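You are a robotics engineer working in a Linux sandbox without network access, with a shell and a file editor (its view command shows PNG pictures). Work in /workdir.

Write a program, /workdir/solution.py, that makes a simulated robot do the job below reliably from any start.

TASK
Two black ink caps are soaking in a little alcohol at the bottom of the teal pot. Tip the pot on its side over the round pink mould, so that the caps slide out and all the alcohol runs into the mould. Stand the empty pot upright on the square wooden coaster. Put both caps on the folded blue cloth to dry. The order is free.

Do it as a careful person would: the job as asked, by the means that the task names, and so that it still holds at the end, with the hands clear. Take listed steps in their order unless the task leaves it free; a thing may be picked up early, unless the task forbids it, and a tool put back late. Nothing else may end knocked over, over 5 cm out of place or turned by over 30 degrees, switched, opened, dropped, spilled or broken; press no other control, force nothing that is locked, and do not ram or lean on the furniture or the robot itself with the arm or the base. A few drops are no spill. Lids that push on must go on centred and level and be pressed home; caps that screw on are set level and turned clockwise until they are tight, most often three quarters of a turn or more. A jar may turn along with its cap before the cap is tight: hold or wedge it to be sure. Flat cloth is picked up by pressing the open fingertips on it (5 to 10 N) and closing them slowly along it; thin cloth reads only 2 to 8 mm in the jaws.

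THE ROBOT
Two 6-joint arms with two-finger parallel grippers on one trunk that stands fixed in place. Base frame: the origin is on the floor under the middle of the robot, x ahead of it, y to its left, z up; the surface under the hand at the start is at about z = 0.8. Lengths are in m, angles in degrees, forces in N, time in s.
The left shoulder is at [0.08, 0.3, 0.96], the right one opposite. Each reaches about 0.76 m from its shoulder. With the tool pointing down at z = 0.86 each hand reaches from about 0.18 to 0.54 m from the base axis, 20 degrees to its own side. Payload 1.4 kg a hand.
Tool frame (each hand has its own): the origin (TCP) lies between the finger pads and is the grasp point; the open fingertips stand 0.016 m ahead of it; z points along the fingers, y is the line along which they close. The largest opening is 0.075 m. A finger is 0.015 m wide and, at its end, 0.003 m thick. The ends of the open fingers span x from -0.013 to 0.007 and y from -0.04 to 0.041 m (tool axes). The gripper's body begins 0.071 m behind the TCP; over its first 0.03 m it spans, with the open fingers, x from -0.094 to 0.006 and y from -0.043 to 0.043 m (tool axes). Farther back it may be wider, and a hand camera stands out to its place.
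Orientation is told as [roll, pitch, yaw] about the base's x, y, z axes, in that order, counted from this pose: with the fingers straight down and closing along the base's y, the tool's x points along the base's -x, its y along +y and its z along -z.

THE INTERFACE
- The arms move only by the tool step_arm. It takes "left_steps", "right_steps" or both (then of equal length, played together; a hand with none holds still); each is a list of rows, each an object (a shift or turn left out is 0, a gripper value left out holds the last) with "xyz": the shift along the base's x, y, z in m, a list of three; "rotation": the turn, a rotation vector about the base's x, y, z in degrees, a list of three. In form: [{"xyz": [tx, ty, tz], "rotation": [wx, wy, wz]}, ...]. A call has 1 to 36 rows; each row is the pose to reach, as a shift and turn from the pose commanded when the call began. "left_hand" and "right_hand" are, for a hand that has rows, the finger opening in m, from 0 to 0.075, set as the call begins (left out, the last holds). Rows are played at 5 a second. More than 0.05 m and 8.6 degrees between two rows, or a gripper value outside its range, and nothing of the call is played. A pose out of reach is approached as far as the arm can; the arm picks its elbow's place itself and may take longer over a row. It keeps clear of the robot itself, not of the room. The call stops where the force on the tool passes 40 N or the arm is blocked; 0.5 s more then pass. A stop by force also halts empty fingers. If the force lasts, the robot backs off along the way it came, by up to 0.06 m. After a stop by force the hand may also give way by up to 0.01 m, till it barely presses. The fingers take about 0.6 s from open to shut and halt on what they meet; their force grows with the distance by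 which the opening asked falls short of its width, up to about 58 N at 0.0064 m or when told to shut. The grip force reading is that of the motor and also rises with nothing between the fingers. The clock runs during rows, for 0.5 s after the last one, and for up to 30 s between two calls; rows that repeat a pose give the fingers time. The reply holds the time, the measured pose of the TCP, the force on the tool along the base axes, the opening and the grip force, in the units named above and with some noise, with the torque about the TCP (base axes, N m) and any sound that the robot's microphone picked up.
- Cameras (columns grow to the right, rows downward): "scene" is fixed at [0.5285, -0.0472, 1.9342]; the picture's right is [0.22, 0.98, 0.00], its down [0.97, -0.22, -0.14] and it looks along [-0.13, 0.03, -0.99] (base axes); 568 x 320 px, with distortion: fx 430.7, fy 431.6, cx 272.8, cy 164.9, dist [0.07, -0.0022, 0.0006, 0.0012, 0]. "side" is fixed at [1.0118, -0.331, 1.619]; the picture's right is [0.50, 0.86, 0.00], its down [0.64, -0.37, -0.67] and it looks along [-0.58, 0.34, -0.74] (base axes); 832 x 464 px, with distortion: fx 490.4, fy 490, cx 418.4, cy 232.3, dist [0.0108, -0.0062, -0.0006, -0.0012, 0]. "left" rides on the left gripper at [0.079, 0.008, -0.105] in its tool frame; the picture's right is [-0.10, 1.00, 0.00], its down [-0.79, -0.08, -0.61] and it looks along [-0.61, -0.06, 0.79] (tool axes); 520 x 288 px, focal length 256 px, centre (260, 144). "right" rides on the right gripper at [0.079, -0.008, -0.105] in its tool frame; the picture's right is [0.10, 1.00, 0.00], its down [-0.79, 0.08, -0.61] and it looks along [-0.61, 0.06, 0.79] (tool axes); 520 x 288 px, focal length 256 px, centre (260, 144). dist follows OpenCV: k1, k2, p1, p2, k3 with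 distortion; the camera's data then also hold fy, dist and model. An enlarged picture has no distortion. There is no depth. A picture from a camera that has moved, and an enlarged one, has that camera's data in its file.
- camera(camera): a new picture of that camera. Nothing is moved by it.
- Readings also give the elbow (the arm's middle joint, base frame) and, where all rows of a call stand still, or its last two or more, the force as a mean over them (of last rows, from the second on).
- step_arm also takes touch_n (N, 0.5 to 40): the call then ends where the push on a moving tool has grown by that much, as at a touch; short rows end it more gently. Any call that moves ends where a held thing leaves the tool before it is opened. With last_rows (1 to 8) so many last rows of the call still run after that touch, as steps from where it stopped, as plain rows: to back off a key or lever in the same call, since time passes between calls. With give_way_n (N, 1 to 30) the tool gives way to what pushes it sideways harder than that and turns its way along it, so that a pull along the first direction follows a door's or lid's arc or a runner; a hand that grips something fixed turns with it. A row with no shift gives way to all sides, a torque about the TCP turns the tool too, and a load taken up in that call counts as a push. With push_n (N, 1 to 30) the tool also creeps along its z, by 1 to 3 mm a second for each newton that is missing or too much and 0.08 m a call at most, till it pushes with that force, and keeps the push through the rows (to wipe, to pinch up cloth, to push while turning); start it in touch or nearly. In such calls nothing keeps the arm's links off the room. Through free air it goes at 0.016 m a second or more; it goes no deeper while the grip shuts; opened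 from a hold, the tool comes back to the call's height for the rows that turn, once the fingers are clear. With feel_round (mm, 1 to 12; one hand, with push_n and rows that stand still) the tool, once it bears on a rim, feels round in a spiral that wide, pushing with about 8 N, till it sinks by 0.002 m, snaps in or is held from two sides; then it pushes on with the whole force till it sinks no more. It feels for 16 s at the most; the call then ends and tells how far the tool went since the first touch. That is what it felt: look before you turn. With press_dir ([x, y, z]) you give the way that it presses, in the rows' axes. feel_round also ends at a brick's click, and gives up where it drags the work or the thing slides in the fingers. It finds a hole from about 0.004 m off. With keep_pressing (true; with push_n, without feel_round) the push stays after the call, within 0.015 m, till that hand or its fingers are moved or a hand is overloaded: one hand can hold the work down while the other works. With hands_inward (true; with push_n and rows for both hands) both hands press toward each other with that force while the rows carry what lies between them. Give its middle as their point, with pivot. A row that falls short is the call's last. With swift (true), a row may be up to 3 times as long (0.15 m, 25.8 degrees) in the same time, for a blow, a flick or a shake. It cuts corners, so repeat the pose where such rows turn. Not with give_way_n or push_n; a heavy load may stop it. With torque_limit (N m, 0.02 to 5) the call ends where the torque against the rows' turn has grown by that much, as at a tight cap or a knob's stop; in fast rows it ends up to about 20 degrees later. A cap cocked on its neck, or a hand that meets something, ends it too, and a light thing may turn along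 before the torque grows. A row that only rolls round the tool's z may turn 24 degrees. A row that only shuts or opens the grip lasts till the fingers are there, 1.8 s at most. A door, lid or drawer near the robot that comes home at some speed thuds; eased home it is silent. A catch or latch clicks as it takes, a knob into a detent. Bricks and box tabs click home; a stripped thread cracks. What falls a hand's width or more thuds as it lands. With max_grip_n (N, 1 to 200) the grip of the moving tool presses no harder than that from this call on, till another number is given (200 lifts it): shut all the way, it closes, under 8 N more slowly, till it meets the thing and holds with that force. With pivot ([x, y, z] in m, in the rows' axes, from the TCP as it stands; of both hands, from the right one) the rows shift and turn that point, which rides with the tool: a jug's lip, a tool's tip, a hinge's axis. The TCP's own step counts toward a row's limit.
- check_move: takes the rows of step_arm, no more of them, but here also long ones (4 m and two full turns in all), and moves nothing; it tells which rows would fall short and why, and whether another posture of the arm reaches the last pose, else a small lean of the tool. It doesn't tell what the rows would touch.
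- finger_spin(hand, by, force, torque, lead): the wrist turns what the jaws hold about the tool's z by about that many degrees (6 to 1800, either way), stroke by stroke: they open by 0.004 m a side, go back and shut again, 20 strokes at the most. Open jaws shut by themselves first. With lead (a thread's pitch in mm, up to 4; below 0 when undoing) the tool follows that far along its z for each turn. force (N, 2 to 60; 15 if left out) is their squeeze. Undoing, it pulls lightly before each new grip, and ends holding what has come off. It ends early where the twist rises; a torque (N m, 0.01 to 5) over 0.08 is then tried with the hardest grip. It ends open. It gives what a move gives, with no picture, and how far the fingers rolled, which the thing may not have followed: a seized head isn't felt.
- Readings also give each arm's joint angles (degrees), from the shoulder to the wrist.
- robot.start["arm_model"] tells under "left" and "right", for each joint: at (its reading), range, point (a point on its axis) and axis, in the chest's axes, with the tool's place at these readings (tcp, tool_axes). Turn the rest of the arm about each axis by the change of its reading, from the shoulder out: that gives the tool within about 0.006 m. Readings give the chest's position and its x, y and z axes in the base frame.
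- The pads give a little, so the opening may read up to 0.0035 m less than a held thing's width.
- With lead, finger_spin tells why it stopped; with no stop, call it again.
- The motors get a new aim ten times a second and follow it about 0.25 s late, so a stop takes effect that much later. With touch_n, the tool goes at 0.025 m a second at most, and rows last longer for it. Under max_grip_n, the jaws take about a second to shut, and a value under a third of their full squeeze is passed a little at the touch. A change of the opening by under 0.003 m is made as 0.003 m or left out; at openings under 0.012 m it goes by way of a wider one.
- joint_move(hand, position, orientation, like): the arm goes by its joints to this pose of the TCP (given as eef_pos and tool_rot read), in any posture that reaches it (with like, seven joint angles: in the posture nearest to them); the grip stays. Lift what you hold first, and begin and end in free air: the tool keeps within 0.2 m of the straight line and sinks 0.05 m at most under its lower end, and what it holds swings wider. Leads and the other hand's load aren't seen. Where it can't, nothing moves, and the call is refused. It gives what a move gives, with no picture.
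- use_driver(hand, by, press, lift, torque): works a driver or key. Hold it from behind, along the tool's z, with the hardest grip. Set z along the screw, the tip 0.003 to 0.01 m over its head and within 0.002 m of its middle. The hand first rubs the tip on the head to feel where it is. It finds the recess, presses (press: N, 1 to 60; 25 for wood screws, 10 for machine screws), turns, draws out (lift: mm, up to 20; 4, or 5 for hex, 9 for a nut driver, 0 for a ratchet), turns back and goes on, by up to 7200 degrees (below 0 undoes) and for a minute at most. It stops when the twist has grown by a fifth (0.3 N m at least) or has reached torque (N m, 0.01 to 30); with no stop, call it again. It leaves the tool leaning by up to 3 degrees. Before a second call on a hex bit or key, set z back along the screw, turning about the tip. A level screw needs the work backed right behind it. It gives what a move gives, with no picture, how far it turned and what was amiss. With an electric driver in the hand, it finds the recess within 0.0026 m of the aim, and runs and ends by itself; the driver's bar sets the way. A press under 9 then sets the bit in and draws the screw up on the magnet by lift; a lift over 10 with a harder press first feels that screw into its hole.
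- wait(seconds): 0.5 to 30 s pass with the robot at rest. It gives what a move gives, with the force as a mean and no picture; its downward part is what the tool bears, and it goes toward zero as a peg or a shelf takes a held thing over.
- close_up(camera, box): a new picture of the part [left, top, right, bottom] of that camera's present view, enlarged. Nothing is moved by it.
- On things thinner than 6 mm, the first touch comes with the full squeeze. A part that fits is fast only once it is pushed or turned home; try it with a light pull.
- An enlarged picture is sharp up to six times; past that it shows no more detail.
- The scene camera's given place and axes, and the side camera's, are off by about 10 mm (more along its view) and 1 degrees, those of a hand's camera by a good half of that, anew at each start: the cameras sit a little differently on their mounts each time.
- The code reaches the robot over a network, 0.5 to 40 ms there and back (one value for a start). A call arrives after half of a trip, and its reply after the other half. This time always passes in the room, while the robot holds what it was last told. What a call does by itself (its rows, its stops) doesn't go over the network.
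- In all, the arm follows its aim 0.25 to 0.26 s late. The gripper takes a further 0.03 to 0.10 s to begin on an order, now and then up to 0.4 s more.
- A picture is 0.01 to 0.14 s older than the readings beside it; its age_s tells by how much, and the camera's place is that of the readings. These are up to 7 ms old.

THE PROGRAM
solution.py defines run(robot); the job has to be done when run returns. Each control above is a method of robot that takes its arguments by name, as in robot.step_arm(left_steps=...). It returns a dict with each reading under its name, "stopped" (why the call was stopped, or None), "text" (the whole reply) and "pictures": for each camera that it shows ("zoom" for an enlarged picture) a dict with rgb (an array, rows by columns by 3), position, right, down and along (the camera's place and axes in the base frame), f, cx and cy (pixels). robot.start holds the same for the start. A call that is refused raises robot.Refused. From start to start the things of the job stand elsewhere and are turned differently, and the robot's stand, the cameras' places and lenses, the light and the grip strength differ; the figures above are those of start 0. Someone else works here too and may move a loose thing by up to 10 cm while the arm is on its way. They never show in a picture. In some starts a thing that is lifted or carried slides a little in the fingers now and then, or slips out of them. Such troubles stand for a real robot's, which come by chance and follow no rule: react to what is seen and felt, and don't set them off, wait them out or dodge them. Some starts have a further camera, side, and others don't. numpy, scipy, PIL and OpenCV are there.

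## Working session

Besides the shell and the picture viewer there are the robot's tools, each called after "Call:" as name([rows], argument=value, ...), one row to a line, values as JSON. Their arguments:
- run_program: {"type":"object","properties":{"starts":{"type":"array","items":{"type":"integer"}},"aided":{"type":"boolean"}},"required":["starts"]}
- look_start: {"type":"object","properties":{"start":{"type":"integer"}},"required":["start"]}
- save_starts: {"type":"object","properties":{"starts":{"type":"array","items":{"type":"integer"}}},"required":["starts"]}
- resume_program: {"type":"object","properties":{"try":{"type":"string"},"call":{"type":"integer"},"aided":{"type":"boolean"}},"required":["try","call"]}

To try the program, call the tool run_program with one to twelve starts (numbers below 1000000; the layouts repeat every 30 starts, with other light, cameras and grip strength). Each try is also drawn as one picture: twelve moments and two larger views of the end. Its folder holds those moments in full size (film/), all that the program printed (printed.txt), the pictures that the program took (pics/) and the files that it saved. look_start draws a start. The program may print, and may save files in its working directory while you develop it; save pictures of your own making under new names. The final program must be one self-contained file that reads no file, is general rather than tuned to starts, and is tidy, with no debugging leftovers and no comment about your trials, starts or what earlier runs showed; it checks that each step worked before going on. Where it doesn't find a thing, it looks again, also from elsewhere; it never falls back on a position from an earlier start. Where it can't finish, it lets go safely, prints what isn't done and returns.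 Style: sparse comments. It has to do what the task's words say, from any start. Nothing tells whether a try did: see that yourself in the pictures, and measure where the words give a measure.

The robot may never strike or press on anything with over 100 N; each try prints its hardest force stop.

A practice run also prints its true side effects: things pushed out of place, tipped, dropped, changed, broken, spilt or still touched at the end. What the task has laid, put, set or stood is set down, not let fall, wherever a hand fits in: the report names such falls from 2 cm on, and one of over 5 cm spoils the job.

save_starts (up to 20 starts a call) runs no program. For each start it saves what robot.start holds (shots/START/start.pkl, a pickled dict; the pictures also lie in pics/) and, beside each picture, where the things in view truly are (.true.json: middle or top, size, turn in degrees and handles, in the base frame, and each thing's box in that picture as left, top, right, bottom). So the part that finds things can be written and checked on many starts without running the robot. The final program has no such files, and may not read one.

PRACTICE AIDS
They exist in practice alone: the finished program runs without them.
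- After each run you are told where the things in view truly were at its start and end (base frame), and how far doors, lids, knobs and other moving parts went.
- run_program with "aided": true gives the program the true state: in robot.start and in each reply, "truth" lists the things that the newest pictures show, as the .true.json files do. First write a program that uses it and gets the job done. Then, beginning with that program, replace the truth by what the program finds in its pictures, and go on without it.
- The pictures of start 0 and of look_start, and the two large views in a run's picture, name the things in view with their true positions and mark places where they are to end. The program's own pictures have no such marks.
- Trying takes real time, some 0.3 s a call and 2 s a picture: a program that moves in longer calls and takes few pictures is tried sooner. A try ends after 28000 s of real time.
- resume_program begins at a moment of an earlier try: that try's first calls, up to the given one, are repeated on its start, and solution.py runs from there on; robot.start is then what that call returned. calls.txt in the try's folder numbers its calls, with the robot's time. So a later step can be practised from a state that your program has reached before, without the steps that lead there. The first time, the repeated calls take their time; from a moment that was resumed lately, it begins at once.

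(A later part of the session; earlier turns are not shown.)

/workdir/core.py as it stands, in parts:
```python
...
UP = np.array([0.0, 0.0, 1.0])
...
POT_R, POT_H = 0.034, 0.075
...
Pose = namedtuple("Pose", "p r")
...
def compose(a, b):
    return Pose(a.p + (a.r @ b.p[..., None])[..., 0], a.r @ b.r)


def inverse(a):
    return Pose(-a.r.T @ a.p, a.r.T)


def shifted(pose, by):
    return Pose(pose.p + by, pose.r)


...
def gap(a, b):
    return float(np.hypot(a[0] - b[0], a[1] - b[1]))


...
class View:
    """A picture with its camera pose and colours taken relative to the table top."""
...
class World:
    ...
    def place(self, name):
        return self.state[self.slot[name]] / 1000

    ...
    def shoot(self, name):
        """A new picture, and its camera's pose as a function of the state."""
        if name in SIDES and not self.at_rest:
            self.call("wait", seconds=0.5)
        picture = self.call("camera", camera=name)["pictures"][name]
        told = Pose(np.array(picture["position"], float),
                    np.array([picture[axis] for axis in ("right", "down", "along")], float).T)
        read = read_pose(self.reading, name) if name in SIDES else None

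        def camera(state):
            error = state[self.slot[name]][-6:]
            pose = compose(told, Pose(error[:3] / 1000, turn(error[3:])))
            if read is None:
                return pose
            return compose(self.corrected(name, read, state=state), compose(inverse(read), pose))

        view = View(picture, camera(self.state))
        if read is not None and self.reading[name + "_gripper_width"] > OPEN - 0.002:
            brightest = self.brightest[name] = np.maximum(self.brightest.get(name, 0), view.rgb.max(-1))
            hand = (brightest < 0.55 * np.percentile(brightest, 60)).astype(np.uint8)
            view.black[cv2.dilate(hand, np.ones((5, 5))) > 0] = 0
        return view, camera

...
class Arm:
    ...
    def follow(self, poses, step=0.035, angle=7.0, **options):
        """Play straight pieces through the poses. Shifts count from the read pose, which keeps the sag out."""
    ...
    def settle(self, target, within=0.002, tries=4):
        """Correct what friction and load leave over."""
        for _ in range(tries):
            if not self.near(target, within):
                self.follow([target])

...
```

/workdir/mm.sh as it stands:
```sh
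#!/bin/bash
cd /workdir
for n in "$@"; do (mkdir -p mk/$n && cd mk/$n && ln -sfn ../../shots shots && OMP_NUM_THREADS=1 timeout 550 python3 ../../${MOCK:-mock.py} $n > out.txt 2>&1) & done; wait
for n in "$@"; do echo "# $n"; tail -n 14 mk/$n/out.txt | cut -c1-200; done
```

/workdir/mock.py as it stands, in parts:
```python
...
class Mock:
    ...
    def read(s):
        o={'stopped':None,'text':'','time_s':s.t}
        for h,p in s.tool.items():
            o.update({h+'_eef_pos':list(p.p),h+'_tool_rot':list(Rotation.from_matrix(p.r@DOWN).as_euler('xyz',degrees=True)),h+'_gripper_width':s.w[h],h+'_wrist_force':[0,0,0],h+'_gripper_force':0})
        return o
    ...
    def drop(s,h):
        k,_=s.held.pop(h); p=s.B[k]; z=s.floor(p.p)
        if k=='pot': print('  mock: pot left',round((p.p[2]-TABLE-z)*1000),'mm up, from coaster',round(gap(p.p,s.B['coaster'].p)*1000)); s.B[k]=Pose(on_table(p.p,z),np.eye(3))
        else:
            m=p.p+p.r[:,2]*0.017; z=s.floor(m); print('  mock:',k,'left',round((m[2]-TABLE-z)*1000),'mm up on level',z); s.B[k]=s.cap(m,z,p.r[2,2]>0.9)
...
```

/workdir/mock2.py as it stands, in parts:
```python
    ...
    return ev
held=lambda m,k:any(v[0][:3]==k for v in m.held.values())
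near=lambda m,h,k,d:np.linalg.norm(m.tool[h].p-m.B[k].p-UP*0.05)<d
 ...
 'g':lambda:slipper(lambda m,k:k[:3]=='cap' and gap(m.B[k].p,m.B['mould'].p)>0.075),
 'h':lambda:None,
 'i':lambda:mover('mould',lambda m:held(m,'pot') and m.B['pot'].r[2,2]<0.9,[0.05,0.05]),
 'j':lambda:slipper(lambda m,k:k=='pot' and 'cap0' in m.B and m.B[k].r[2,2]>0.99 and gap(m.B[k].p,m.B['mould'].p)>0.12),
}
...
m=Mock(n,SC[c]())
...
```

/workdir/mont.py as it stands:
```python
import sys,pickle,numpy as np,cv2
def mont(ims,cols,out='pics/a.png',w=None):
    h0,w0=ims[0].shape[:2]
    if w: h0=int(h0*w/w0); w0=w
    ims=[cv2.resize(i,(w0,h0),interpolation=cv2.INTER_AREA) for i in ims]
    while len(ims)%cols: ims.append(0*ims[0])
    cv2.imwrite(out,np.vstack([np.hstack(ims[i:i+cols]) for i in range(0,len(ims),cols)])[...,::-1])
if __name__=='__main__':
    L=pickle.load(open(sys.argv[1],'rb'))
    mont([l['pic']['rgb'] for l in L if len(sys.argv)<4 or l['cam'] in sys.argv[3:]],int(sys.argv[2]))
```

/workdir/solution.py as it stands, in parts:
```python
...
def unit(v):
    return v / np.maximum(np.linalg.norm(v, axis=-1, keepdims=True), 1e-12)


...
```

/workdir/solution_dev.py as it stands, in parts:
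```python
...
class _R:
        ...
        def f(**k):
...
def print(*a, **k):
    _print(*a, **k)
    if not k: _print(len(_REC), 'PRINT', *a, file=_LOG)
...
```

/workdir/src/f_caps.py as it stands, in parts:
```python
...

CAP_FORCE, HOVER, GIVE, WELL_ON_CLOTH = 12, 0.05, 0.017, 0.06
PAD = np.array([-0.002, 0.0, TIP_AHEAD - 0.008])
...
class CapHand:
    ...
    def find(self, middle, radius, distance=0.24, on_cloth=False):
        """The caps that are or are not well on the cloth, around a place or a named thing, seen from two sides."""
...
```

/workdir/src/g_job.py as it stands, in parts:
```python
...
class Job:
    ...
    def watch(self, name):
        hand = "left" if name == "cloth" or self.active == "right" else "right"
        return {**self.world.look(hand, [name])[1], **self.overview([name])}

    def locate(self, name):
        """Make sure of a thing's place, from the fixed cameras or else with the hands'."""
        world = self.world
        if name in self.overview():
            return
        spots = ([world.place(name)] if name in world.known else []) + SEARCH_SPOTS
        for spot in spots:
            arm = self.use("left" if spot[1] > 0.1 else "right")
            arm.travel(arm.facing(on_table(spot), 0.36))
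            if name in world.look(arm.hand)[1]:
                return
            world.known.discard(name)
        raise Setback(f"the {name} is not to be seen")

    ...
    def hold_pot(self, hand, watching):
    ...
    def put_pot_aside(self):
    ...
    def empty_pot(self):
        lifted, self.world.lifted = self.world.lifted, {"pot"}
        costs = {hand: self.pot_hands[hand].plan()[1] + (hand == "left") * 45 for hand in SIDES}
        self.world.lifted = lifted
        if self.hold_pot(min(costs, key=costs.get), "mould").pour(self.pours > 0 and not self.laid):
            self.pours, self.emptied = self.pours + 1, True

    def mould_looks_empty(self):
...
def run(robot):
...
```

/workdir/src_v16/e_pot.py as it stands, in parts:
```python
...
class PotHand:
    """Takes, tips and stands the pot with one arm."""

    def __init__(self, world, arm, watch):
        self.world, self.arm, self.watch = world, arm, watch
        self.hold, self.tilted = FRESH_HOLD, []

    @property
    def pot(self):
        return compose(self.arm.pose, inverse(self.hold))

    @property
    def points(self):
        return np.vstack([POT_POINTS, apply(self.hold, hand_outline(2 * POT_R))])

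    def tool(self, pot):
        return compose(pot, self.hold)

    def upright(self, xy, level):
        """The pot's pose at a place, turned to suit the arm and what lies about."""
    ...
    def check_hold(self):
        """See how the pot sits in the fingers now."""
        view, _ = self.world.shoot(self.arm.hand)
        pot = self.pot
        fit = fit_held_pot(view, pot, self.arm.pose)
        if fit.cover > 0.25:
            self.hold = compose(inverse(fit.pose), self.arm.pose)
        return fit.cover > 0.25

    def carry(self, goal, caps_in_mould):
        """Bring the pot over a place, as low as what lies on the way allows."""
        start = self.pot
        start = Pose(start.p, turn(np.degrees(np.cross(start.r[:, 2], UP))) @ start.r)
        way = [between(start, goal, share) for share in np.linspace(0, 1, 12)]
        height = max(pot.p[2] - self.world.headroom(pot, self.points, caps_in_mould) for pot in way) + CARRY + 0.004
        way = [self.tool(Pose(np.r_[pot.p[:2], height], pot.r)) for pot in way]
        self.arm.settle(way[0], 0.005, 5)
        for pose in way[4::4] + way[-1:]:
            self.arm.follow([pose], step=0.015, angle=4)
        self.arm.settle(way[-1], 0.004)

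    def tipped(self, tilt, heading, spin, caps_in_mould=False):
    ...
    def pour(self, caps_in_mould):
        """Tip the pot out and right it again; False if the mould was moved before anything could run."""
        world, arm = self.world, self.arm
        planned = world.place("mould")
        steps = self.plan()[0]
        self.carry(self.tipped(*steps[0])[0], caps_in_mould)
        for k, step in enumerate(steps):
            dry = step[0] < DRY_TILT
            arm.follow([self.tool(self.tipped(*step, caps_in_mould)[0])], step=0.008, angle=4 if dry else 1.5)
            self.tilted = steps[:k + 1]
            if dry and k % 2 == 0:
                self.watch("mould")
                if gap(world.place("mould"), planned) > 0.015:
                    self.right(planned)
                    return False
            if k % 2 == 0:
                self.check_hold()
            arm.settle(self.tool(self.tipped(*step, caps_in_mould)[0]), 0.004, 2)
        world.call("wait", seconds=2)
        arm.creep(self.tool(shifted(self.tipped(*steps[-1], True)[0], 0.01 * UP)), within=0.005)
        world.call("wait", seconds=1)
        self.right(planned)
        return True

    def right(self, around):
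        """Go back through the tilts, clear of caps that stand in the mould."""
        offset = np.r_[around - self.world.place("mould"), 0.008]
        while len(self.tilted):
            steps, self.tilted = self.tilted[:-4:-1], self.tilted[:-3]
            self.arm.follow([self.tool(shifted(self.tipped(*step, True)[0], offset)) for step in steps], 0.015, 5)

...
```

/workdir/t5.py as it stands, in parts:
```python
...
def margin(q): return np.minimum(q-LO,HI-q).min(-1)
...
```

```bash
cd /workdir && python3 - <<'E'
def sub(f,a,b):
    s=open(f).read(); assert s.count(a)==1,(f,a,s.count(a)); open(f,'w').write(s.replace(a,b))
sub('src/e_pot.py','''        way = [self.tool(Pose(np.r_[pot.p[:2], height], pot.r)) for pot in way]
        self.arm.settle(way[0], 0.005, 5)
        for pose in way[4::4] + way[-1:]:
            self.arm.follow([pose], step=0.015, angle=4)
        self.arm.settle(way[-1], 0.004)
''','''        way = [Pose(np.r_[pot.p[:2], height], pot.r) for pot in way]
        self.arm.settle(self.tool(way[0]), 0.005, 5)
        for pot in way[4::4] + way[-1:]:
            self.check_hold()
            self.arm.follow([self.tool(pot)], step=0.015, angle=4)
        self.arm.settle(self.tool(way[-1]), 0.004)
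''')
sub('src/e_pot.py','''            if dry and k % 2 == 0:
                self.watch("mould")
                if gap(world.place("mould"), planned) > 0.015:
                    self.right(planned)
                    return False
            if k % 2 == 0:
                self.check_hold()
''','''            if k % 2 == 0:
                self.check_hold()
            if dry and k % 2 == 0:
                self.watch("mould")
                if self.slid or gap(world.place("mould"), planned) > 0.015:
                    self.right(planned)
                    return False
''')
sub('src/e_pot.py','''False if the mould was moved before anything could run."""''','''False if mould or pot shifted before anything could run."""''')
sub('src/e_pot.py','''    def tool(self, pot):''','''    @property
    def slid(self):
        return self.hold.p[2] > POT_H

    def tool(self, pot):''')
sub('src/e_pot.py','''            self.hold = compose(inverse(fit.pose), self.arm.pose)
        return fit.cover > 0.25
''','''            self.hold = compose(inverse(fit.pose), self.arm.pose)
''')
sub('src/g_job.py','''        if self.hold_pot(min(costs, key=costs.get), "mould").pour(self.pours > 0 and not self.laid):
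            self.pours, self.emptied = self.pours + 1, True
''','''        hand = self.hold_pot(min(costs, key=costs.get), "mould")
        if hand.pour(self.pours > 0 and not self.laid):
            self.pours, self.emptied = self.pours + 1, True
        elif hand.slid:
            self.put_pot_aside()
''')
E
python3 - <<'E'
s=open('/workdir/mock2.py').read()
s=s.replace(" 'h':lambda:None,",""" 'h':lambda:None,
 'k':lambda:slider(0.02),
 'l':lambda:sticky(),""")
s=s.replace("held=lambda","""def slider(d):
    st={'done':False}
    def ev(m):
        for h,(k,rel) in list(m.held.items()):
            if k=='pot' and not st['done'] and m.B[k].p[2]>0.825:
                st['done']=True; print('  EVENT slide',m.n); m.B[k]=shifted(m.B[k],-d*UP); m.held[h]=(k,compose(inverse(m.tool[h]),m.B[k]))
    return ev
def sticky():
    st={'n':0}
    def ev(m):
        if held(m,'pot') and st['n']==0 and 'cap0' in m.B and m.B['pot'].r[2,2]>0.5:
            st['n']=1; print('  EVENT caps stay in'); del m.B['cap0'],m.B['cap1']
    return ev
held=lambda""")
open('/workdir/mock2.py','w').write(s)
E
python3 build.py && MOCK=mock2.py ./mm.sh k2 l6 i8 2>&1 | cut -c1-140; grep "==\|hold" mk/k2/log.txt | head -24 | cut -c1-110
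```

```text
1500 lines
# k2
  EVENT slide 21
  mock: pot left -4 mm up, from coaster 154
  mock: pot left -4 mm up, from coaster 1
  mock: cap1 left 9 mm up on level 0.02
  mock: cap0 left 9 mm up on level 0.02
Done.
calls 165 time 296 caps from cloth [20, 30] pot 1
# l6
  EVENT caps stay in
Setback: the caps have not slid out.
  mock: pot left -4 mm up, from coaster 1
  mock: cap1 left 10 mm up on level 0.02
  mock: cap0 left 9 mm up on level 0.02
Done.
calls 165 time 310 caps from cloth [51, 37] pot 1
# i8
  EVENT mould 27
  mock: pot left -4 mm up, from coaster 2
  mock: cap1 left 17 mm up on level 0.02
  mock: cap0 left 17 mm up on level 0.02
Done.
calls 140 time 258 caps from cloth [33, 21] pot 2
40 == take 45.6000000000001
58 hold None p [-0.4  0.  58.1] r [-0.1 -0.1  0. ] tilt 0.1 None
58 == pour 62.80000000000032
58 == carry 62.80000000000032
61 hold None p [-0.2  0.  78. ] r [-0.1  0.1  0. ] tilt 0.2 None
64 hold None p [-0.2  0.  78. ] r [-0.1 -0.   0.1] tilt 0.1 None
67 hold None p [-0.2  0.  78. ] r [-0.1 -0.   0.1] tilt 0.0 None
71 hold None p [-0.2  0.  78.1] r [-0.1 -0.1  0.1] tilt 0.0 None
74 == right 71.6000000000004
75 == carry 72.60000000000042
78 hold None p [-0.2  0.  78. ] r [-0.1 -0.   0.1] tilt 0.0 None
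81 hold None p [-0.2  0.  78.1] r [-0.1 -0.1  0.1] tilt 0.0 None
84 hold None p [-0.2  0.  78.1] r [-0.1 -0.   0.1] tilt 0.0 None
85 == stand 80.30000000000051
87 hold None p [-0.2  0.  78.1] r [-0.1 -0.   0.2] tilt 0.0 None
93 == let_go 85.80000000000058
100 == take 92.60000000000068
118 hold None p [-0.4 -0.  58. ] r [-0.1 -0.1  0.1] tilt 0.2 None
118 == pour 105.80000000000084
118 == carry 105.80000000000084
121 hold None p [-0.4 -0.  58. ] r [-0.1 -0.1  0.1] tilt 0.0 None
124 hold None p [-0.4 -0.  58. ] r [-0.1 -0.1  0.1] tilt 0.0 None
127 hold None p [-0.4 -0.  58. ] r [-0.1 -0.1  0.1] tilt 0.0 None
131 hold None p [-0.4 -0.  58. ] r [-0.1 -0.1  0.2] tilt 0.0 None
```

```bash
cd /workdir && python3 - <<'E'
def sub(f,a,b):
    s=open(f).read(); assert s.count(a)==1,(f,a,s.count(a)); open(f,'w').write(s.replace(a,b))
sub('src/g_job.py','''        for spot in spots:
            for cap in self.cap_hand.find(spot, 0.13, 0.33):
                caps = self.cap_hand.find(cap[:2], 0.045)
''','''        def loose(*where):
            return [cap for cap in self.cap_hand.find(*where) if all(gap(cap, laid) > 0.012 for laid in self.laid)]

        for spot in spots:
            for cap in loose(spot, 0.13, 0.33):
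                caps = loose(cap[:2], 0.045)
''')
sub('src/f_caps.py','12, 0.05, 0.017, 0.06','12, 0.05, 0.017, 0.055')
s=open('mock2.py').read()
s=s.replace(" 'h':lambda:None,",""" 'h':lambda:None,
 'm':lambda:margin(0.072),
 'n':lambda:margin(0.058),""")
s=s.replace("held=lambda","""def margin(d):
    st={'done':False}
    def ev(m):
        for h,(k,rel) in list(m.held.items()):
            if k[:3]=='cap' and not st['done'] and gap(m.B[k].p,m.B['cloth'].p)<0.11:
                st['done']=True; print('  EVENT slip',m.n); m.drop(h); m.w[h]=0.0
                c=m.B['cloth'].p; m.B[k]=m.cap(c+d*unit(m.B['mould'].p-c),0.02,False)
    return ev
held=lambda""",1)
open('mock2.py','w').write(s)
E
python3 build.py && MOCK=mock2.py ./mm.sh m28 n13 g14 2>&1 | cut -c1-140; python3 build.py final; awk 'length>120' solution.py | wc -l; cp -r src src_v19
```

```text
1503 lines
# m28
  mock: pot left -4 mm up, from coaster 1
  EVENT slip 87
  mock: cap1 left 27 mm up on level 0.02
Setback: something slipped out of the left hand.
  mock: cap0 left 9 mm up on level 0.02
  mock: cap1 left 9 mm up on level 0.02
Done.
calls 169 time 354 caps from cloth [63, 46] pot 1
# n13
  mock: pot left -4 mm up, from coaster 1
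  EVENT slip 87
  mock: cap1 left 27 mm up on level 0.02
Setback: something slipped out of the left hand.
  mock: cap0 left 9 mm up on level 0.02
Done.
calls 132 time 268 caps from cloth [59, 42] pot 1
# g14
  mock: pot left -4 mm up, from coaster 2
  EVENT slip 85
  mock: cap0 left 47 mm up on level 0
Setback: something slipped out of the left hand.
  mock: cap1 left 9 mm up on level 0.02
  mock: cap0 left 9 mm up on level 0.02
Done.
calls 168 time 332 caps from cloth [20, 33] pot 2
1429 lines
0
```

Call:
run_program(starts=[100,101,102,103,104,105,106,107,108,109])

```text
start 100: the program ran to its end; ended at 405 s after 263 calls; force stops 0; side effects: none; picture: runs/019_start100/film.png
truly, at the start (base frame, m): tool pot middle [0.43, -0.1, 0.837], turned -90.0 degrees; coaster mould middle [0.414, 0.043, 0.807], turned -176.0 degrees; wooden coaster middle [0.436, -0.278, 0.806], turned -41.0 degrees; ink bottle cap middle [0.43, -0.113, 0.821], turned -90.0 degrees; folded cleaning cloth middle [0.406, 0.297, 0.81], turned -159.0 degrees; mixing cup middle [0.565, 0.32, 0.833], turned -94.0 degrees; ink bottle cap middle [0.565, -0.396, 0.873], turned -86.0 degrees; white ink bottle middle [0.565, -0.396, 0.843], turned -86.0 degrees; mixing cup middle [0.575, 0.405, 0.833], turned -108.0 degrees; ink bottle cap middle [0.561, -0.451, 0.873], turned -71.0 degrees; teal ink bottle middle [0.561, -0.451, 0.843], turned -71.0 degrees; ink bottle cap middle [0.561, -0.508, 0.873], turned -70.0 degrees; blue ink bottle middle [0.561, -0.508, 0.843], turned -70.0 degrees; red ink bottle middle [0.647, -0.423, 0.843], turned -89.0 degrees; ink bottle cap middle [0.646, -0.479, 0.873], turned -69.0 degrees; orange ink bottle middle [0.646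, -0.479, 0.843], turned -69.0 degrees
truly, at the end (base frame, m): tool pot middle [0.438, -0.273, 0.849], turned -129.0 degrees; coaster mould middle [0.414, 0.044, 0.807], turned -176.0 degrees; wooden coaster middle [0.436, -0.278, 0.806], turned -41.0 degrees; ink bottle cap middle [0.41, 0.316, 0.829], turned -107.0 degrees; folded cleaning cloth middle [0.406, 0.297, 0.81], turned -159.0 degrees; ink bottle cap middle [0.407, 0.258, 0.829], turned -162.0 degrees; ink bottle cap middle [0.561, -0.451, 0.873], turned -71.0 degrees; ink bottle cap middle [0.561, -0.508, 0.873], turned -70.0 degrees; mixing cup middle [0.575, 0.405, 0.833], turned -108.0 degrees; ink bottle cap middle [0.565, -0.396, 0.873], turned -86.0 degrees; teal ink bottle middle [0.561, -0.451, 0.843], turned -71.0 degrees; mixing cup middle [0.565, 0.32, 0.833], turned -94.0 degrees; blue ink bottle middle [0.561, -0.508, 0.843], turned -70.0 degrees; ink bottle cap middle [0.563, -0.569, 0.873], turned -89.0 degrees; white ink bottle middle [0.565, -0.396, 0.843], turned -86.0 degrees; sponge middle [0.57, 0.56, 0.816]
truly, parts that move: drive socket turns from 0 (shut) to 360 (open) degrees: 0 at the start, 0 to 0 on the way, 0 at the end; turner switch turns from -12 (shut) to 12 (open) degrees: -12 at the start, -12 to -12 on the way, -12 at the end
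Done.

start 101: the program ran to its end; ended at 406 s after 266 calls; force stops 0; side effects: none; picture: runs/019_start101/film.png
truly, at the start (base frame, m): tool pot middle [0.48, -0.05, 0.837], turned -90.0 degrees; coaster mould middle [0.41, 0.111, 0.807], turned 32.0 degrees; wooden coaster middle [0.417, -0.174, 0.806], turned -110.0 degrees; ink bottle cap middle [0.48, -0.063, 0.821], turned -90.0 degrees; folded cleaning cloth middle [0.426, 0.317, 0.81], turned -168.0 degrees; ink bottle cap middle [0.48, -0.037, 0.821], turned -90.0 degrees; ink bottle cap middle [0.615, -0.346, 0.873], turned -86.0 degrees; white ink bottle middle [0.615, -0.346, 0.843], turned -86.0 degrees; mixing cup middle [0.615, 0.37, 0.833], turned -94.0 degrees; ink bottle cap middle [0.611, -0.401, 0.873], turned -71.0 degrees; teal ink bottle middle [0.611, -0.401, 0.843], turned -71.0 degrees; ink bottle cap middle [0.611, -0.458, 0.873], turned -70.0 degrees; blue ink bottle middle [0.611, -0.458, 0.843], turned -70.0 degrees; mixing cup middle [0.625, 0.455, 0.833], turned -108.0 degrees; ink bottle cap middle [0.613, -0.519, 0.873], turned -89.0 degrees; purple ink bottle middle [0.613, -0.519, 0.843], turned -89.0 degrees
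truly, at the end (base frame, m): tool pot middle [0.418, -0.174, 0.849], turned -114.0 degrees; coaster mould middle [0.41, 0.111, 0.807], turned 32.0 degrees; wooden coaster middle [0.417, -0.174, 0.806], turned -110.0 degrees; ink bottle cap middle [0.413, 0.279, 0.829], turned -92.0 degrees; folded cleaning cloth middle [0.426, 0.317, 0.81], turned -168.0 degrees; ink bottle cap middle [0.422, 0.334, 0.837], turned -150.0 degrees; ink bottle cap middle [0.611, -0.458, 0.873], turned -70.0 degrees; ink bottle cap middle [0.611, -0.401, 0.873], turned -71.0 degrees; ink bottle cap middle [0.613, -0.519, 0.873], turned -89.0 degrees; blue ink bottle middle [0.611, -0.458, 0.843], turned -70.0 degrees; ink bottle cap middle [0.615, -0.346, 0.873], turned -86.0 degrees; teal ink bottle middle [0.611, -0.401, 0.843], turned -71.0 degrees; ink bottle cap middle [0.612, -0.576, 0.873], turned -106.0 degrees; purple ink bottle middle [0.613, -0.519, 0.843], turned -89.0 degrees; white ink bottle middle [0.615, -0.346, 0.843], turned -86.0 degrees; mixing cup middle [0.625, 0.455, 0.833], turned -108.0 degrees
truly, parts that move: drive socket turns from 0 (shut) to 360 (open) degrees: 0 at the start, 0 to 0 on the way, 0 at the end; turner switch turns from -12 (shut) to 12 (open) degrees: -12 at the start, -12 to -12 on the way, -12 at the end
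Done.

start 102: the program ran to its end; ended at 466 s after 291 calls; force stops 0; side effects: none; picture: runs/019_start102/film.png
truly, at the start (base frame, m): tool pot middle [0.53, -0.05, 0.837], turned -90.0 degrees; coaster mould middle [0.556, 0.093, 0.807], turned -8.0 degrees; wooden coaster middle [0.52, -0.182, 0.806], turned -86.0 degrees; ink bottle cap middle [0.53, -0.063, 0.821], turned -90.0 degrees; folded cleaning cloth middle [0.477, 0.307, 0.81], turned 162.0 degrees; ink bottle cap middle [0.53, -0.037, 0.821], turned -90.0 degrees; ink bottle cap middle [0.665, -0.346, 0.873], turned -86.0 degrees; white ink bottle middle [0.665, -0.346, 0.843], turned -86.0 degrees; ink bottle cap middle [0.661, -0.401, 0.873], turned -71.0 degrees; mixing cup middle [0.665, 0.37, 0.833], turned -94.0 degrees; teal ink bottle middle [0.661, -0.401, 0.843], turned -71.0 degrees; ink bottle cap middle [0.661, -0.458, 0.873], turned -70.0 degrees; blue ink bottle middle [0.661, -0.458, 0.843], turned -70.0 degrees; mixing cup middle [0.675, 0.455, 0.833], turned -108.0 degrees; ink bottle cap middle [0.663, -0.519, 0.873], turned -89.0 degrees; purple ink bottle middle [0.663, -0.519, 0.843], turned -89.0 degrees
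truly, at the end (base frame, m): tool pot middle [0.523, -0.181, 0.849], turned -104.0 degrees; coaster mould middle [0.556, 0.093, 0.807], turned -8.0 degrees; wooden coaster middle [0.52, -0.182, 0.806], turned -86.0 degrees; ink bottle cap middle [0.464, 0.329, 0.829], turned -93.0 degrees; folded cleaning cloth middle [0.477, 0.307, 0.81], turned 162.0 degrees; ink bottle cap middle [0.485, 0.27, 0.829], turned 174.0 degrees; ink bottle cap middle [0.661, -0.458, 0.873], turned -70.0 degrees; ink bottle cap middle [0.661, -0.401, 0.873], turned -71.0 degrees; mixing cup middle [0.665, 0.37, 0.833], turned -94.0 degrees; mixing cup middle [0.675, 0.455, 0.833], turned -108.0 degrees; ink bottle cap middle [0.663, -0.519, 0.873], turned -89.0 degrees; blue ink bottle middle [0.661, -0.458, 0.843], turned -70.0 degrees; teal ink bottle middle [0.661, -0.401, 0.843], turned -71.0 degrees; ink bottle cap middle [0.665, -0.346, 0.873], turned -86.0 degrees; ink bottle cap middle [0.662, -0.576, 0.873], turned -106.0 degrees; purple ink bottle middle [0.663, -0.519, 0.843], turned -89.0 degrees
truly, parts that move: drive socket turns from 0 (shut) to 360 (open) degrees: 0 at the start, 0 to 0 on the way, 0 at the end; turner switch turns from -12 (shut) to 12 (open) degrees: -12 at the start, -12 to -12 on the way, -12 at the end
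Done.

start 103: the program ran to its end; ended at 415 s after 268 calls; force stops 0; side effects: none; picture: runs/019_start103/film.png
truly, at the start (base frame, m): tool pot middle [0.53, -0.1, 0.837], turned -90.0 degrees; coaster mould middle [0.526, 0.003, 0.807], turned 90.0 degrees; wooden coaster middle [0.505, -0.306, 0.806], turned -37.0 degrees; ink bottle cap middle [0.53, -0.113, 0.821], turned -90.0 degrees; folded cleaning cloth middle [0.444, 0.228, 0.81], turned -113.0 degrees; mixing cup middle [0.665, 0.32, 0.833], turned -94.0 degrees; ink bottle cap middle [0.665, -0.396, 0.873], turned -86.0 degrees; white ink bottle middle [0.665, -0.396, 0.843], turned -86.0 degrees; mixing cup middle [0.675, 0.405, 0.833], turned -108.0 degrees; ink bottle cap middle [0.661, -0.451, 0.873], turned -71.0 degrees; teal ink bottle middle [0.661, -0.451, 0.843], turned -71.0 degrees; ink bottle cap middle [0.661, -0.508, 0.873], turned -70.0 degrees; blue ink bottle middle [0.661, -0.508, 0.843], turned -70.0 degrees; red ink bottle middle [0.747, -0.423, 0.843], turned -89.0 degrees; ink bottle cap middle [0.663, -0.569, 0.873], turned -89.0 degrees; purple ink bottle middle [0.663, -0.569, 0.843], turned -89.0 degrees
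truly, at the end (base frame, m): tool pot middle [0.512, -0.308, 0.849], turned -115.0 degrees; coaster mould middle [0.526, 0.003, 0.807], turned 90.0 degrees; wooden coaster middle [0.505, -0.306, 0.806], turned -37.0 degrees; ink bottle cap middle [0.437, 0.243, 0.829], turned -172.0 degrees; folded cleaning cloth middle [0.444, 0.228, 0.81], turned -113.0 degrees; ink bottle cap middle [0.45, 0.19, 0.829], turned 9.0 degrees; ink bottle cap middle [0.661, -0.451, 0.873], turned -71.0 degrees; ink bottle cap middle [0.661, -0.508, 0.873], turned -70.0 degrees; ink bottle cap middle [0.665, -0.396, 0.873], turned -86.0 degrees; teal ink bottle middle [0.661, -0.451, 0.843], turned -71.0 degrees; blue ink bottle middle [0.661, -0.508, 0.843], turned -70.0 degrees; white ink bottle middle [0.665, -0.396, 0.843], turned -86.0 degrees; ink bottle cap middle [0.663, -0.569, 0.873], turned -89.0 degrees; purple ink bottle middle [0.663, -0.569, 0.843], turned -89.0 degrees; mixing cup middle [0.675, 0.405, 0.833], turned -108.0 degrees; ink bottle cap middle [0.662, -0.626, 0.873], turned -106.0 degrees
truly, parts that move: drive socket turns from 0 (shut) to 360 (open) degrees: 0 at the start, 0 to 0 on the way, 0 at the end; turner switch turns from -12 (shut) to 12 (open) degrees: -12 at the start, -12 to -12 on the way, -12 at the end
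Done.

start 104: the program ran to its end; ended at 408 s after 257 calls; force stops 0; side effects: none; picture: runs/019_start104/film.png
truly, at the start (base frame, m): tool pot middle [0.48, -0.05, 0.837], turned -90.0 degrees; coaster mould middle [0.46, 0.089, 0.807], turned -178.0 degrees; wooden coaster middle [0.48, -0.283, 0.806], turned 81.0 degrees; ink bottle cap middle [0.48, -0.063, 0.821], turned -90.0 degrees; folded cleaning cloth middle [0.433, 0.317, 0.81], turned -67.0 degrees; ink bottle cap middle [0.48, -0.037, 0.821], turned -90.0 degrees; ink bottle cap middle [0.615, -0.346, 0.873], turned -86.0 degrees; white ink bottle middle [0.615, -0.346, 0.843], turned -86.0 degrees; mixing cup middle [0.615, 0.37, 0.833], turned -94.0 degrees; ink bottle cap middle [0.611, -0.401, 0.873], turned -71.0 degrees; teal ink bottle middle [0.611, -0.401, 0.843], turned -71.0 degrees; ink bottle cap middle [0.611, -0.458, 0.873], turned -70.0 degrees; blue ink bottle middle [0.611, -0.458, 0.843], turned -70.0 degrees; ink bottle cap middle [0.613, -0.519, 0.873], turned -89.0 degrees; red ink bottle middle [0.697, -0.373, 0.843], turned -89.0 degrees; purple ink bottle middle [0.613, -0.519, 0.843], turned -89.0 degrees
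truly, at the end (base frame, m): tool pot middle [0.486, -0.279, 0.849], turned -119.0 degrees; coaster mould middle [0.455, 0.091, 0.807], turned -176.0 degrees; wooden coaster middle [0.48, -0.283, 0.806], turned 81.0 degrees; ink bottle cap middle [0.43, 0.34, 0.829], turned 141.0 degrees; folded cleaning cloth middle [0.433, 0.317, 0.81], turned -67.0 degrees; ink bottle cap middle [0.432, 0.285, 0.837], turned 32.0 degrees; ink bottle cap middle [0.611, -0.458, 0.873], turned -70.0 degrees; ink bottle cap middle [0.611, -0.401, 0.873], turned -71.0 degrees; ink bottle cap middle [0.613, -0.519, 0.873], turned -89.0 degrees; blue ink bottle middle [0.611, -0.458, 0.843], turned -70.0 degrees; ink bottle cap middle [0.615, -0.346, 0.873], turned -86.0 degrees; teal ink bottle middle [0.611, -0.401, 0.843], turned -71.0 degrees; ink bottle cap middle [0.612, -0.576, 0.873], turned -106.0 degrees; purple ink bottle middle [0.613, -0.519, 0.843], turned -89.0 degrees; white ink bottle middle [0.615, -0.346, 0.843], turned -86.0 degrees; mixing cup middle [0.615, 0.37, 0.833], turned -94.0 degrees
truly, parts that move: drive socket turns from 0 (shut) to 360 (open) degrees: 0 at the start, 0 to 0 on the way, 0 at the end; turner switch turns from -12 (shut) to 12 (open) degrees: -12 at the start, -12 to -12 on the way, -12 at the end
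Done.

start 105: the program ran to its end; ended at 399 s after 267 calls; force stops 0; side effects: none; picture: runs/019_start105/film.png
truly, at the start (base frame, m): tool pot middle [0.53, -0.05, 0.837], turned -90.0 degrees; coaster mould middle [0.433, 0.079, 0.807], turned 86.0 degrees; wooden coaster middle [0.495, -0.264, 0.806], turned 165.0 degrees; ink bottle cap middle [0.53, -0.063, 0.821], turned -90.0 degrees; folded cleaning cloth middle [0.429, 0.283, 0.81], turned -90.0 degrees; ink bottle cap middle [0.53, -0.037, 0.821], turned -90.0 degrees; ink bottle cap middle [0.665, -0.346, 0.873], turned -86.0 degrees; white ink bottle middle [0.665, -0.346, 0.843], turned -86.0 degrees; mixing cup middle [0.665, 0.37, 0.833], turned -94.0 degrees; ink bottle cap middle [0.661, -0.401, 0.873], turned -71.0 degrees; teal ink bottle middle [0.661, -0.401, 0.843], turned -71.0 degrees; ink bottle cap middle [0.661, -0.458, 0.873], turned -70.0 degrees; blue ink bottle middle [0.661, -0.458, 0.843], turned -70.0 degrees; mixing cup middle [0.675, 0.455, 0.833], turned -108.0 degrees; ink bottle cap middle [0.663, -0.519, 0.873], turned -89.0 degrees; purple ink bottle middle [0.663, -0.519, 0.843], turned -89.0 degrees
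truly, at the end (base frame, m): tool pot middle [0.5, -0.266, 0.849], turned -111.0 degrees; coaster mould middle [0.433, 0.079, 0.807], turned 86.0 degrees; wooden coaster middle [0.495, -0.264, 0.806], turned 165.0 degrees; ink bottle cap middle [0.439, 0.306, 0.837], turned -139.0 degrees; folded cleaning cloth middle [0.429, 0.283, 0.81], turned -90.0 degrees; ink bottle cap middle [0.429, 0.249, 0.829], turned -87.0 degrees; ink bottle cap middle [0.661, -0.458, 0.873], turned -70.0 degrees; ink bottle cap middle [0.661, -0.401, 0.873], turned -71.0 degrees; ink bottle cap middle [0.663, -0.519, 0.873], turned -89.0 degrees; blue ink bottle middle [0.661, -0.458, 0.843], turned -70.0 degrees; mixing cup middle [0.665, 0.37, 0.833], turned -94.0 degrees; teal ink bottle middle [0.661, -0.401, 0.843], turned -71.0 degrees; ink bottle cap middle [0.665, -0.346, 0.873], turned -86.0 degrees; mixing cup middle [0.675, 0.455, 0.833], turned -108.0 degrees; ink bottle cap middle [0.662, -0.576, 0.873], turned -106.0 degrees; purple ink bottle middle [0.663, -0.519, 0.843], turned -89.0 degrees
truly, parts that move: drive socket turns from 0 (shut) to 360 (open) degrees: 0 at the start, 0 to 0 on the way, 0 at the end; turner switch turns from -12 (shut) to 12 (open) degrees: -12 at the start, -12 to -12 on the way, -12 at the end
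Done.

start 106: the program ran to its end; ended at 478 s after 299 calls; force stops 0; side effects: none; picture: runs/019_start106/film.png
truly, at the start (base frame, m): tool pot middle [0.43, 0.0, 0.837], turned -90.0 degrees; coaster mould middle [0.42, 0.144, 0.807], turned -104.0 degrees; wooden coaster middle [0.386, -0.186, 0.806], turned -163.0 degrees; ink bottle cap middle [0.43, -0.013, 0.821], turned -90.0 degrees; folded cleaning cloth middle [0.355, 0.366, 0.81], turned -13.0 degrees; ink bottle cap middle [0.43, 0.013, 0.821], turned -90.0 degrees; ink bottle cap middle [0.565, -0.296, 0.873], turned -86.0 degrees; ink bottle cap middle [0.561, -0.351, 0.873], turned -71.0 degrees; white ink bottle middle [0.565, -0.296, 0.843], turned -86.0 degrees; teal ink bottle middle [0.561, -0.351, 0.843], turned -71.0 degrees; ink bottle cap middle [0.561, -0.408, 0.873], turned -70.0 degrees; blue ink bottle middle [0.561, -0.408, 0.843], turned -70.0 degrees; mixing cup middle [0.565, 0.42, 0.833], turned -94.0 degrees; ink bottle cap middle [0.563, -0.469, 0.873], turned -89.0 degrees; purple ink bottle middle [0.563, -0.469, 0.843], turned -89.0 degrees; red ink bottle middle [0.647, -0.323, 0.843], turned -89.0 degrees
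truly, at the end (base frame, m): tool pot middle [0.393, -0.184, 0.849], turned -78.0 degrees; coaster mould middle [0.419, 0.139, 0.807], turned -107.0 degrees; wooden coaster middle [0.386, -0.186, 0.806], turned -163.0 degrees; ink bottle cap middle [0.367, 0.334, 0.829], turned -164.0 degrees; folded cleaning cloth middle [0.355, 0.366, 0.81], turned -13.0 degrees; ink bottle cap middle [0.358, 0.388, 0.829], turned 173.0 degrees; ink bottle cap middle [0.561, -0.408, 0.873], turned -70.0 degrees; ink bottle cap middle [0.563, -0.469, 0.873], turned -89.0 degrees; ink bottle cap middle [0.562, -0.526, 0.873], turned -106.0 degrees; ink bottle cap middle [0.561, -0.351, 0.873], turned -71.0 degrees; blue ink bottle middle [0.561, -0.408, 0.843], turned -70.0 degrees; purple ink bottle middle [0.563, -0.469, 0.843], turned -89.0 degrees; mixing cup middle [0.565, 0.42, 0.833], turned -94.0 degrees; pink ink bottle middle [0.562, -0.526, 0.843], turned -106.0 degrees; teal ink bottle middle [0.561, -0.351, 0.843], turned -71.0 degrees; mixing cup middle [0.575, 0.505, 0.833], turned -108.0 degrees
truly, parts that move: drive socket turns from 0 (shut) to 360 (open) degrees: 0 at the start, 0 to 0 on the way, 0 at the end; turner switch turns from -12 (shut) to 12 (open) degrees: -12 at the start, -12 to -12 on the way, -12 at the end
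Setback: something slipped out of the left hand.
Done.

start 107: the program ran to its end; ended at 410 s after 271 calls; force stops 0; side effects: none; picture: runs/019_start107/film.png
truly, at the start (base frame, m): tool pot middle [0.43, -0.1, 0.837], turned -90.0 degrees; coaster mould middle [0.465, 0.012, 0.807], turned 14.0 degrees; wooden coaster middle [0.374, -0.249, 0.806], turned -78.0 degrees; ink bottle cap middle [0.43, -0.113, 0.821], turned -90.0 degrees; folded cleaning cloth middle [0.345, 0.249, 0.81], turned -170.0 degrees; ink bottle cap middle [0.43, -0.087, 0.821], turned -90.0 degrees; mixing cup middle [0.565, 0.32, 0.833], turned -94.0 degrees; ink bottle cap middle [0.565, -0.396, 0.873], turned -86.0 degrees; white ink bottle middle [0.565, -0.396, 0.843], turned -86.0 degrees; mixing cup middle [0.575, 0.405, 0.833], turned -108.0 degrees; ink bottle cap middle [0.561, -0.451, 0.873], turned -71.0 degrees; teal ink bottle middle [0.561, -0.451, 0.843], turned -71.0 degrees; ink bottle cap middle [0.561, -0.508, 0.873], turned -70.0 degrees; blue ink bottle middle [0.561, -0.508, 0.843], turned -70.0 degrees; red ink bottle middle [0.647, -0.423, 0.843], turned -89.0 degrees; ink bottle cap middle [0.646, -0.479, 0.873], turned -69.0 degrees
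truly, at the end (base frame, m): tool pot middle [0.383, -0.249, 0.849], turned -65.0 degrees; coaster mould middle [0.465, 0.012, 0.807], turned 14.0 degrees; wooden coaster middle [0.374, -0.249, 0.806], turned -78.0 degrees; ink bottle cap middle [0.364, 0.227, 0.837], turned -107.0 degrees; folded cleaning cloth middle [0.345, 0.249, 0.81], turned -170.0 degrees; ink bottle cap middle [0.328, 0.27, 0.829], turned 173.0 degrees; ink bottle cap middle [0.561, -0.451, 0.873], turned -71.0 degrees; ink bottle cap middle [0.561, -0.508, 0.873], turned -70.0 degrees; ink bottle cap middle [0.565, -0.396, 0.873], turned -86.0 degrees; teal ink bottle middle [0.561, -0.451, 0.843], turned -71.0 degrees; blue ink bottle middle [0.561, -0.508, 0.843], turned -70.0 degrees; white ink bottle middle [0.565, -0.396, 0.843], turned -86.0 degrees; ink bottle cap middle [0.563, -0.569, 0.873], turned -89.0 degrees; mixing cup middle [0.575, 0.405, 0.833], turned -108.0 degrees; purple ink bottle middle [0.563, -0.569, 0.843], turned -89.0 degrees; ink bottle cap middle [0.562, -0.626, 0.873], turned -106.0 degrees
truly, parts that move: drive socket turns from 0 (shut) to 360 (open) degrees: 0 at the start, 0 to 0 on the way, 0 at the end; turner switch turns from -12 (shut) to 12 (open) degrees: -12 at the start, -12 to -12 on the way, -12 at the end
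Done.

start 108: the program ran to its end; ended at 407 s after 268 calls; force stops 0; side effects: none; picture: runs/019_start108/film.png
truly, at the start (base frame, m): tool pot middle [0.53, -0.05, 0.837], turned -90.0 degrees; coaster mould middle [0.498, 0.069, 0.807], turned 153.0 degrees; wooden coaster middle [0.486, -0.153, 0.806], turned -174.0 degrees; ink bottle cap middle [0.53, -0.063, 0.821], turned -90.0 degrees; folded cleaning cloth middle [0.441, 0.356, 0.81], turned -23.0 degrees; ink bottle cap middle [0.665, -0.346, 0.873], turned -86.0 degrees; white ink bottle middle [0.665, -0.346, 0.843], turned -86.0 degrees; mixing cup middle [0.665, 0.37, 0.833], turned -94.0 degrees; ink bottle cap middle [0.661, -0.401, 0.873], turned -71.0 degrees; teal ink bottle middle [0.661, -0.401, 0.843], turned -71.0 degrees; ink bottle cap middle [0.661, -0.458, 0.873], turned -70.0 degrees; blue ink bottle middle [0.661, -0.458, 0.843], turned -70.0 degrees; mixing cup middle [0.675, 0.455, 0.833], turned -108.0 degrees; ink bottle cap middle [0.663, -0.519, 0.873], turned -89.0 degrees; purple ink bottle middle [0.663, -0.519, 0.843], turned -89.0 degrees; red ink bottle middle [0.747, -0.373, 0.843], turned -89.0 degrees
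truly, at the end (base frame, m): tool pot middle [0.485, -0.152, 0.849], turned -100.0 degrees; coaster mould middle [0.498, 0.071, 0.807], turned 155.0 degrees; wooden coaster middle [0.486, -0.153, 0.806], turned -174.0 degrees; ink bottle cap middle [0.458, 0.328, 0.829], turned -114.0 degrees; folded cleaning cloth middle [0.441, 0.356, 0.81], turned -23.0 degrees; ink bottle cap middle [0.455, 0.38, 0.829], turned 80.0 degrees; mixing cup middle [0.665, 0.37, 0.833], turned -94.0 degrees; mixing cup middle [0.675, 0.455, 0.833], turned -108.0 degrees; ink bottle cap middle [0.661, -0.458, 0.873], turned -70.0 degrees; ink bottle cap middle [0.661, -0.401, 0.873], turned -71.0 degrees; ink bottle cap middle [0.663, -0.519, 0.873], turned -89.0 degrees; blue ink bottle middle [0.661, -0.458, 0.843], turned -70.0 degrees; teal ink bottle middle [0.661, -0.401, 0.843], turned -71.0 degrees; ink bottle cap middle [0.665, -0.346, 0.873], turned -86.0 degrees; ink bottle cap middle [0.662, -0.576, 0.873], turned -106.0 degrees; purple ink bottle middle [0.663, -0.519, 0.843], turned -89.0 degrees
truly, parts that move: drive socket turns from 0 (shut) to 360 (open) degrees: 0 at the start, 0 to 0 on the way, 0 at the end; turner switch turns from -12 (shut) to 12 (open) degrees: -12 at the start, -12 to -12 on the way, -12 at the end
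Done.

start 109: the program ran to its end; ended at 505 s after 317 calls; force stops 0; side effects: none; picture: runs/019_start109/film.png
truly, at the start (base frame, m): tool pot middle [0.48, 0.0, 0.837], turned -90.0 degrees; coaster mould middle [0.489, 0.12, 0.807], turned 25.0 degrees; wooden coaster middle [0.457, -0.126, 0.806], turned -54.0 degrees; ink bottle cap middle [0.48, -0.013, 0.821], turned -90.0 degrees; folded cleaning cloth middle [0.424, 0.326, 0.81], turned 149.0 degrees; ink bottle cap middle [0.48, 0.013, 0.821], turned -90.0 degrees; ink bottle cap middle [0.615, -0.296, 0.873], turned -86.0 degrees; ink bottle cap middle [0.611, -0.351, 0.873], turned -71.0 degrees; white ink bottle middle [0.615, -0.296, 0.843], turned -86.0 degrees; teal ink bottle middle [0.611, -0.351, 0.843], turned -71.0 degrees; ink bottle cap middle [0.611, -0.408, 0.873], turned -70.0 degrees; blue ink bottle middle [0.611, -0.408, 0.843], turned -70.0 degrees; mixing cup middle [0.615, 0.42, 0.833], turned -94.0 degrees; ink bottle cap middle [0.613, -0.469, 0.873], turned -89.0 degrees; purple ink bottle middle [0.613, -0.469, 0.843], turned -89.0 degrees; red ink bottle middle [0.697, -0.323, 0.843], turned -89.0 degrees
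truly, at the end (base frame, m): tool pot middle [0.461, -0.123, 0.849], turned -103.0 degrees; coaster mould middle [0.489, 0.12, 0.807], turned 25.0 degrees; wooden coaster middle [0.457, -0.126, 0.806], turned -54.0 degrees; ink bottle cap middle [0.408, 0.294, 0.829], turned -155.0 degrees; folded cleaning cloth middle [0.424, 0.326, 0.81], turned 149.0 degrees; ink bottle cap middle [0.416, 0.347, 0.829], turned 110.0 degrees; ink bottle cap middle [0.611, -0.408, 0.873], turned -70.0 degrees; ink bottle cap middle [0.613, -0.469, 0.873], turned -89.0 degrees; ink bottle cap middle [0.612, -0.526, 0.873], turned -106.0 degrees; ink bottle cap middle [0.611, -0.351, 0.873], turned -71.0 degrees; blue ink bottle middle [0.611, -0.408, 0.843], turned -70.0 degrees; mixing cup middle [0.615, 0.42, 0.833], turned -94.0 degrees; purple ink bottle middle [0.613, -0.469, 0.843], turned -89.0 degrees; pink ink bottle middle [0.612, -0.526, 0.843], turned -106.0 degrees; teal ink bottle middle [0.611, -0.351, 0.843], turned -71.0 degrees; mixing cup middle [0.625, 0.505, 0.833], turned -108.0 degrees
truly, parts that move: drive socket turns from 0 (shut) to 360 (open) degrees: 0 at the start, 0 to 0 on the way, 0 at the end; turner switch turns from -12 (shut) to 12 (open) degrees: -12 at the start, -12 to -12 on the way, -12 at the end
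Setback: something slipped out of the left hand.
Done.
```

```bash
cd /workdir && cat > t23.py <<'E'
import glob,json,sys,cv2,numpy as np,re
from core import *
from mont import mont
ims=[]
for d in sorted(glob.glob(f'runs/{sys.argv[1]}_start*')):
    def load(f):
        j=json.load(open(f[:-4]+'.json')); j['rgb']=cv2.imread(f)[...,::-1].copy()
        return View(j,Pose(np.array(j['position']),np.array([j['right'],j['down'],j['along']]).T))
    def crop(v,colour):
        m=cv2.morphologyEx((v.colour[colour]>0).astype(np.uint8),cv2.MORPH_OPEN,np.ones((3,3)))
        n,_,st,c=cv2.connectedComponentsWithStats(m)
        if n<2: return None,0
        i=1+st[1:,4].argmax(); x,y,w,h,a=st[i]; s=int(max(w,h)*1.35)+6
        return cv2.resize(cv2.getRectSubPix(v.rgb,(s,s),(x+w/2,y+h/2)),(190,190),interpolation=cv2.INTER_CUBIC),a
    R=sorted(glob.glob(d+'/pics/*_right.png')); L=sorted(glob.glob(d+'/pics/*_left.png'))
    pot=crop(load(R[-1]),'teal')[0]; cloth=crop(load(L[-1]),'blue')[0]
    mould=max((crop(load(f),'pink') for f in L[-7:-2]),key=lambda t:t[1])[0]
    im=np.vstack([pot,mould,cloth]); im=np.clip(im*1.25,0,255).astype(np.uint8)
    cv2.putText(im,d.split('start')[1],(4,16),0,0.6,(255,255,0),2); ims.append(im)
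cv2.imwrite('pics/a.png',np.hstack(ims)[...,::-1])
E
python3 t23.py 019; grep -h -i "sound\|heard" runs/019_*/calls.txt | head; head -3 runs/019_start102/calls.txt
```

```text
1 3.2 s step_arm
2 6.3 s step_arm
3 6.3 s camera
```

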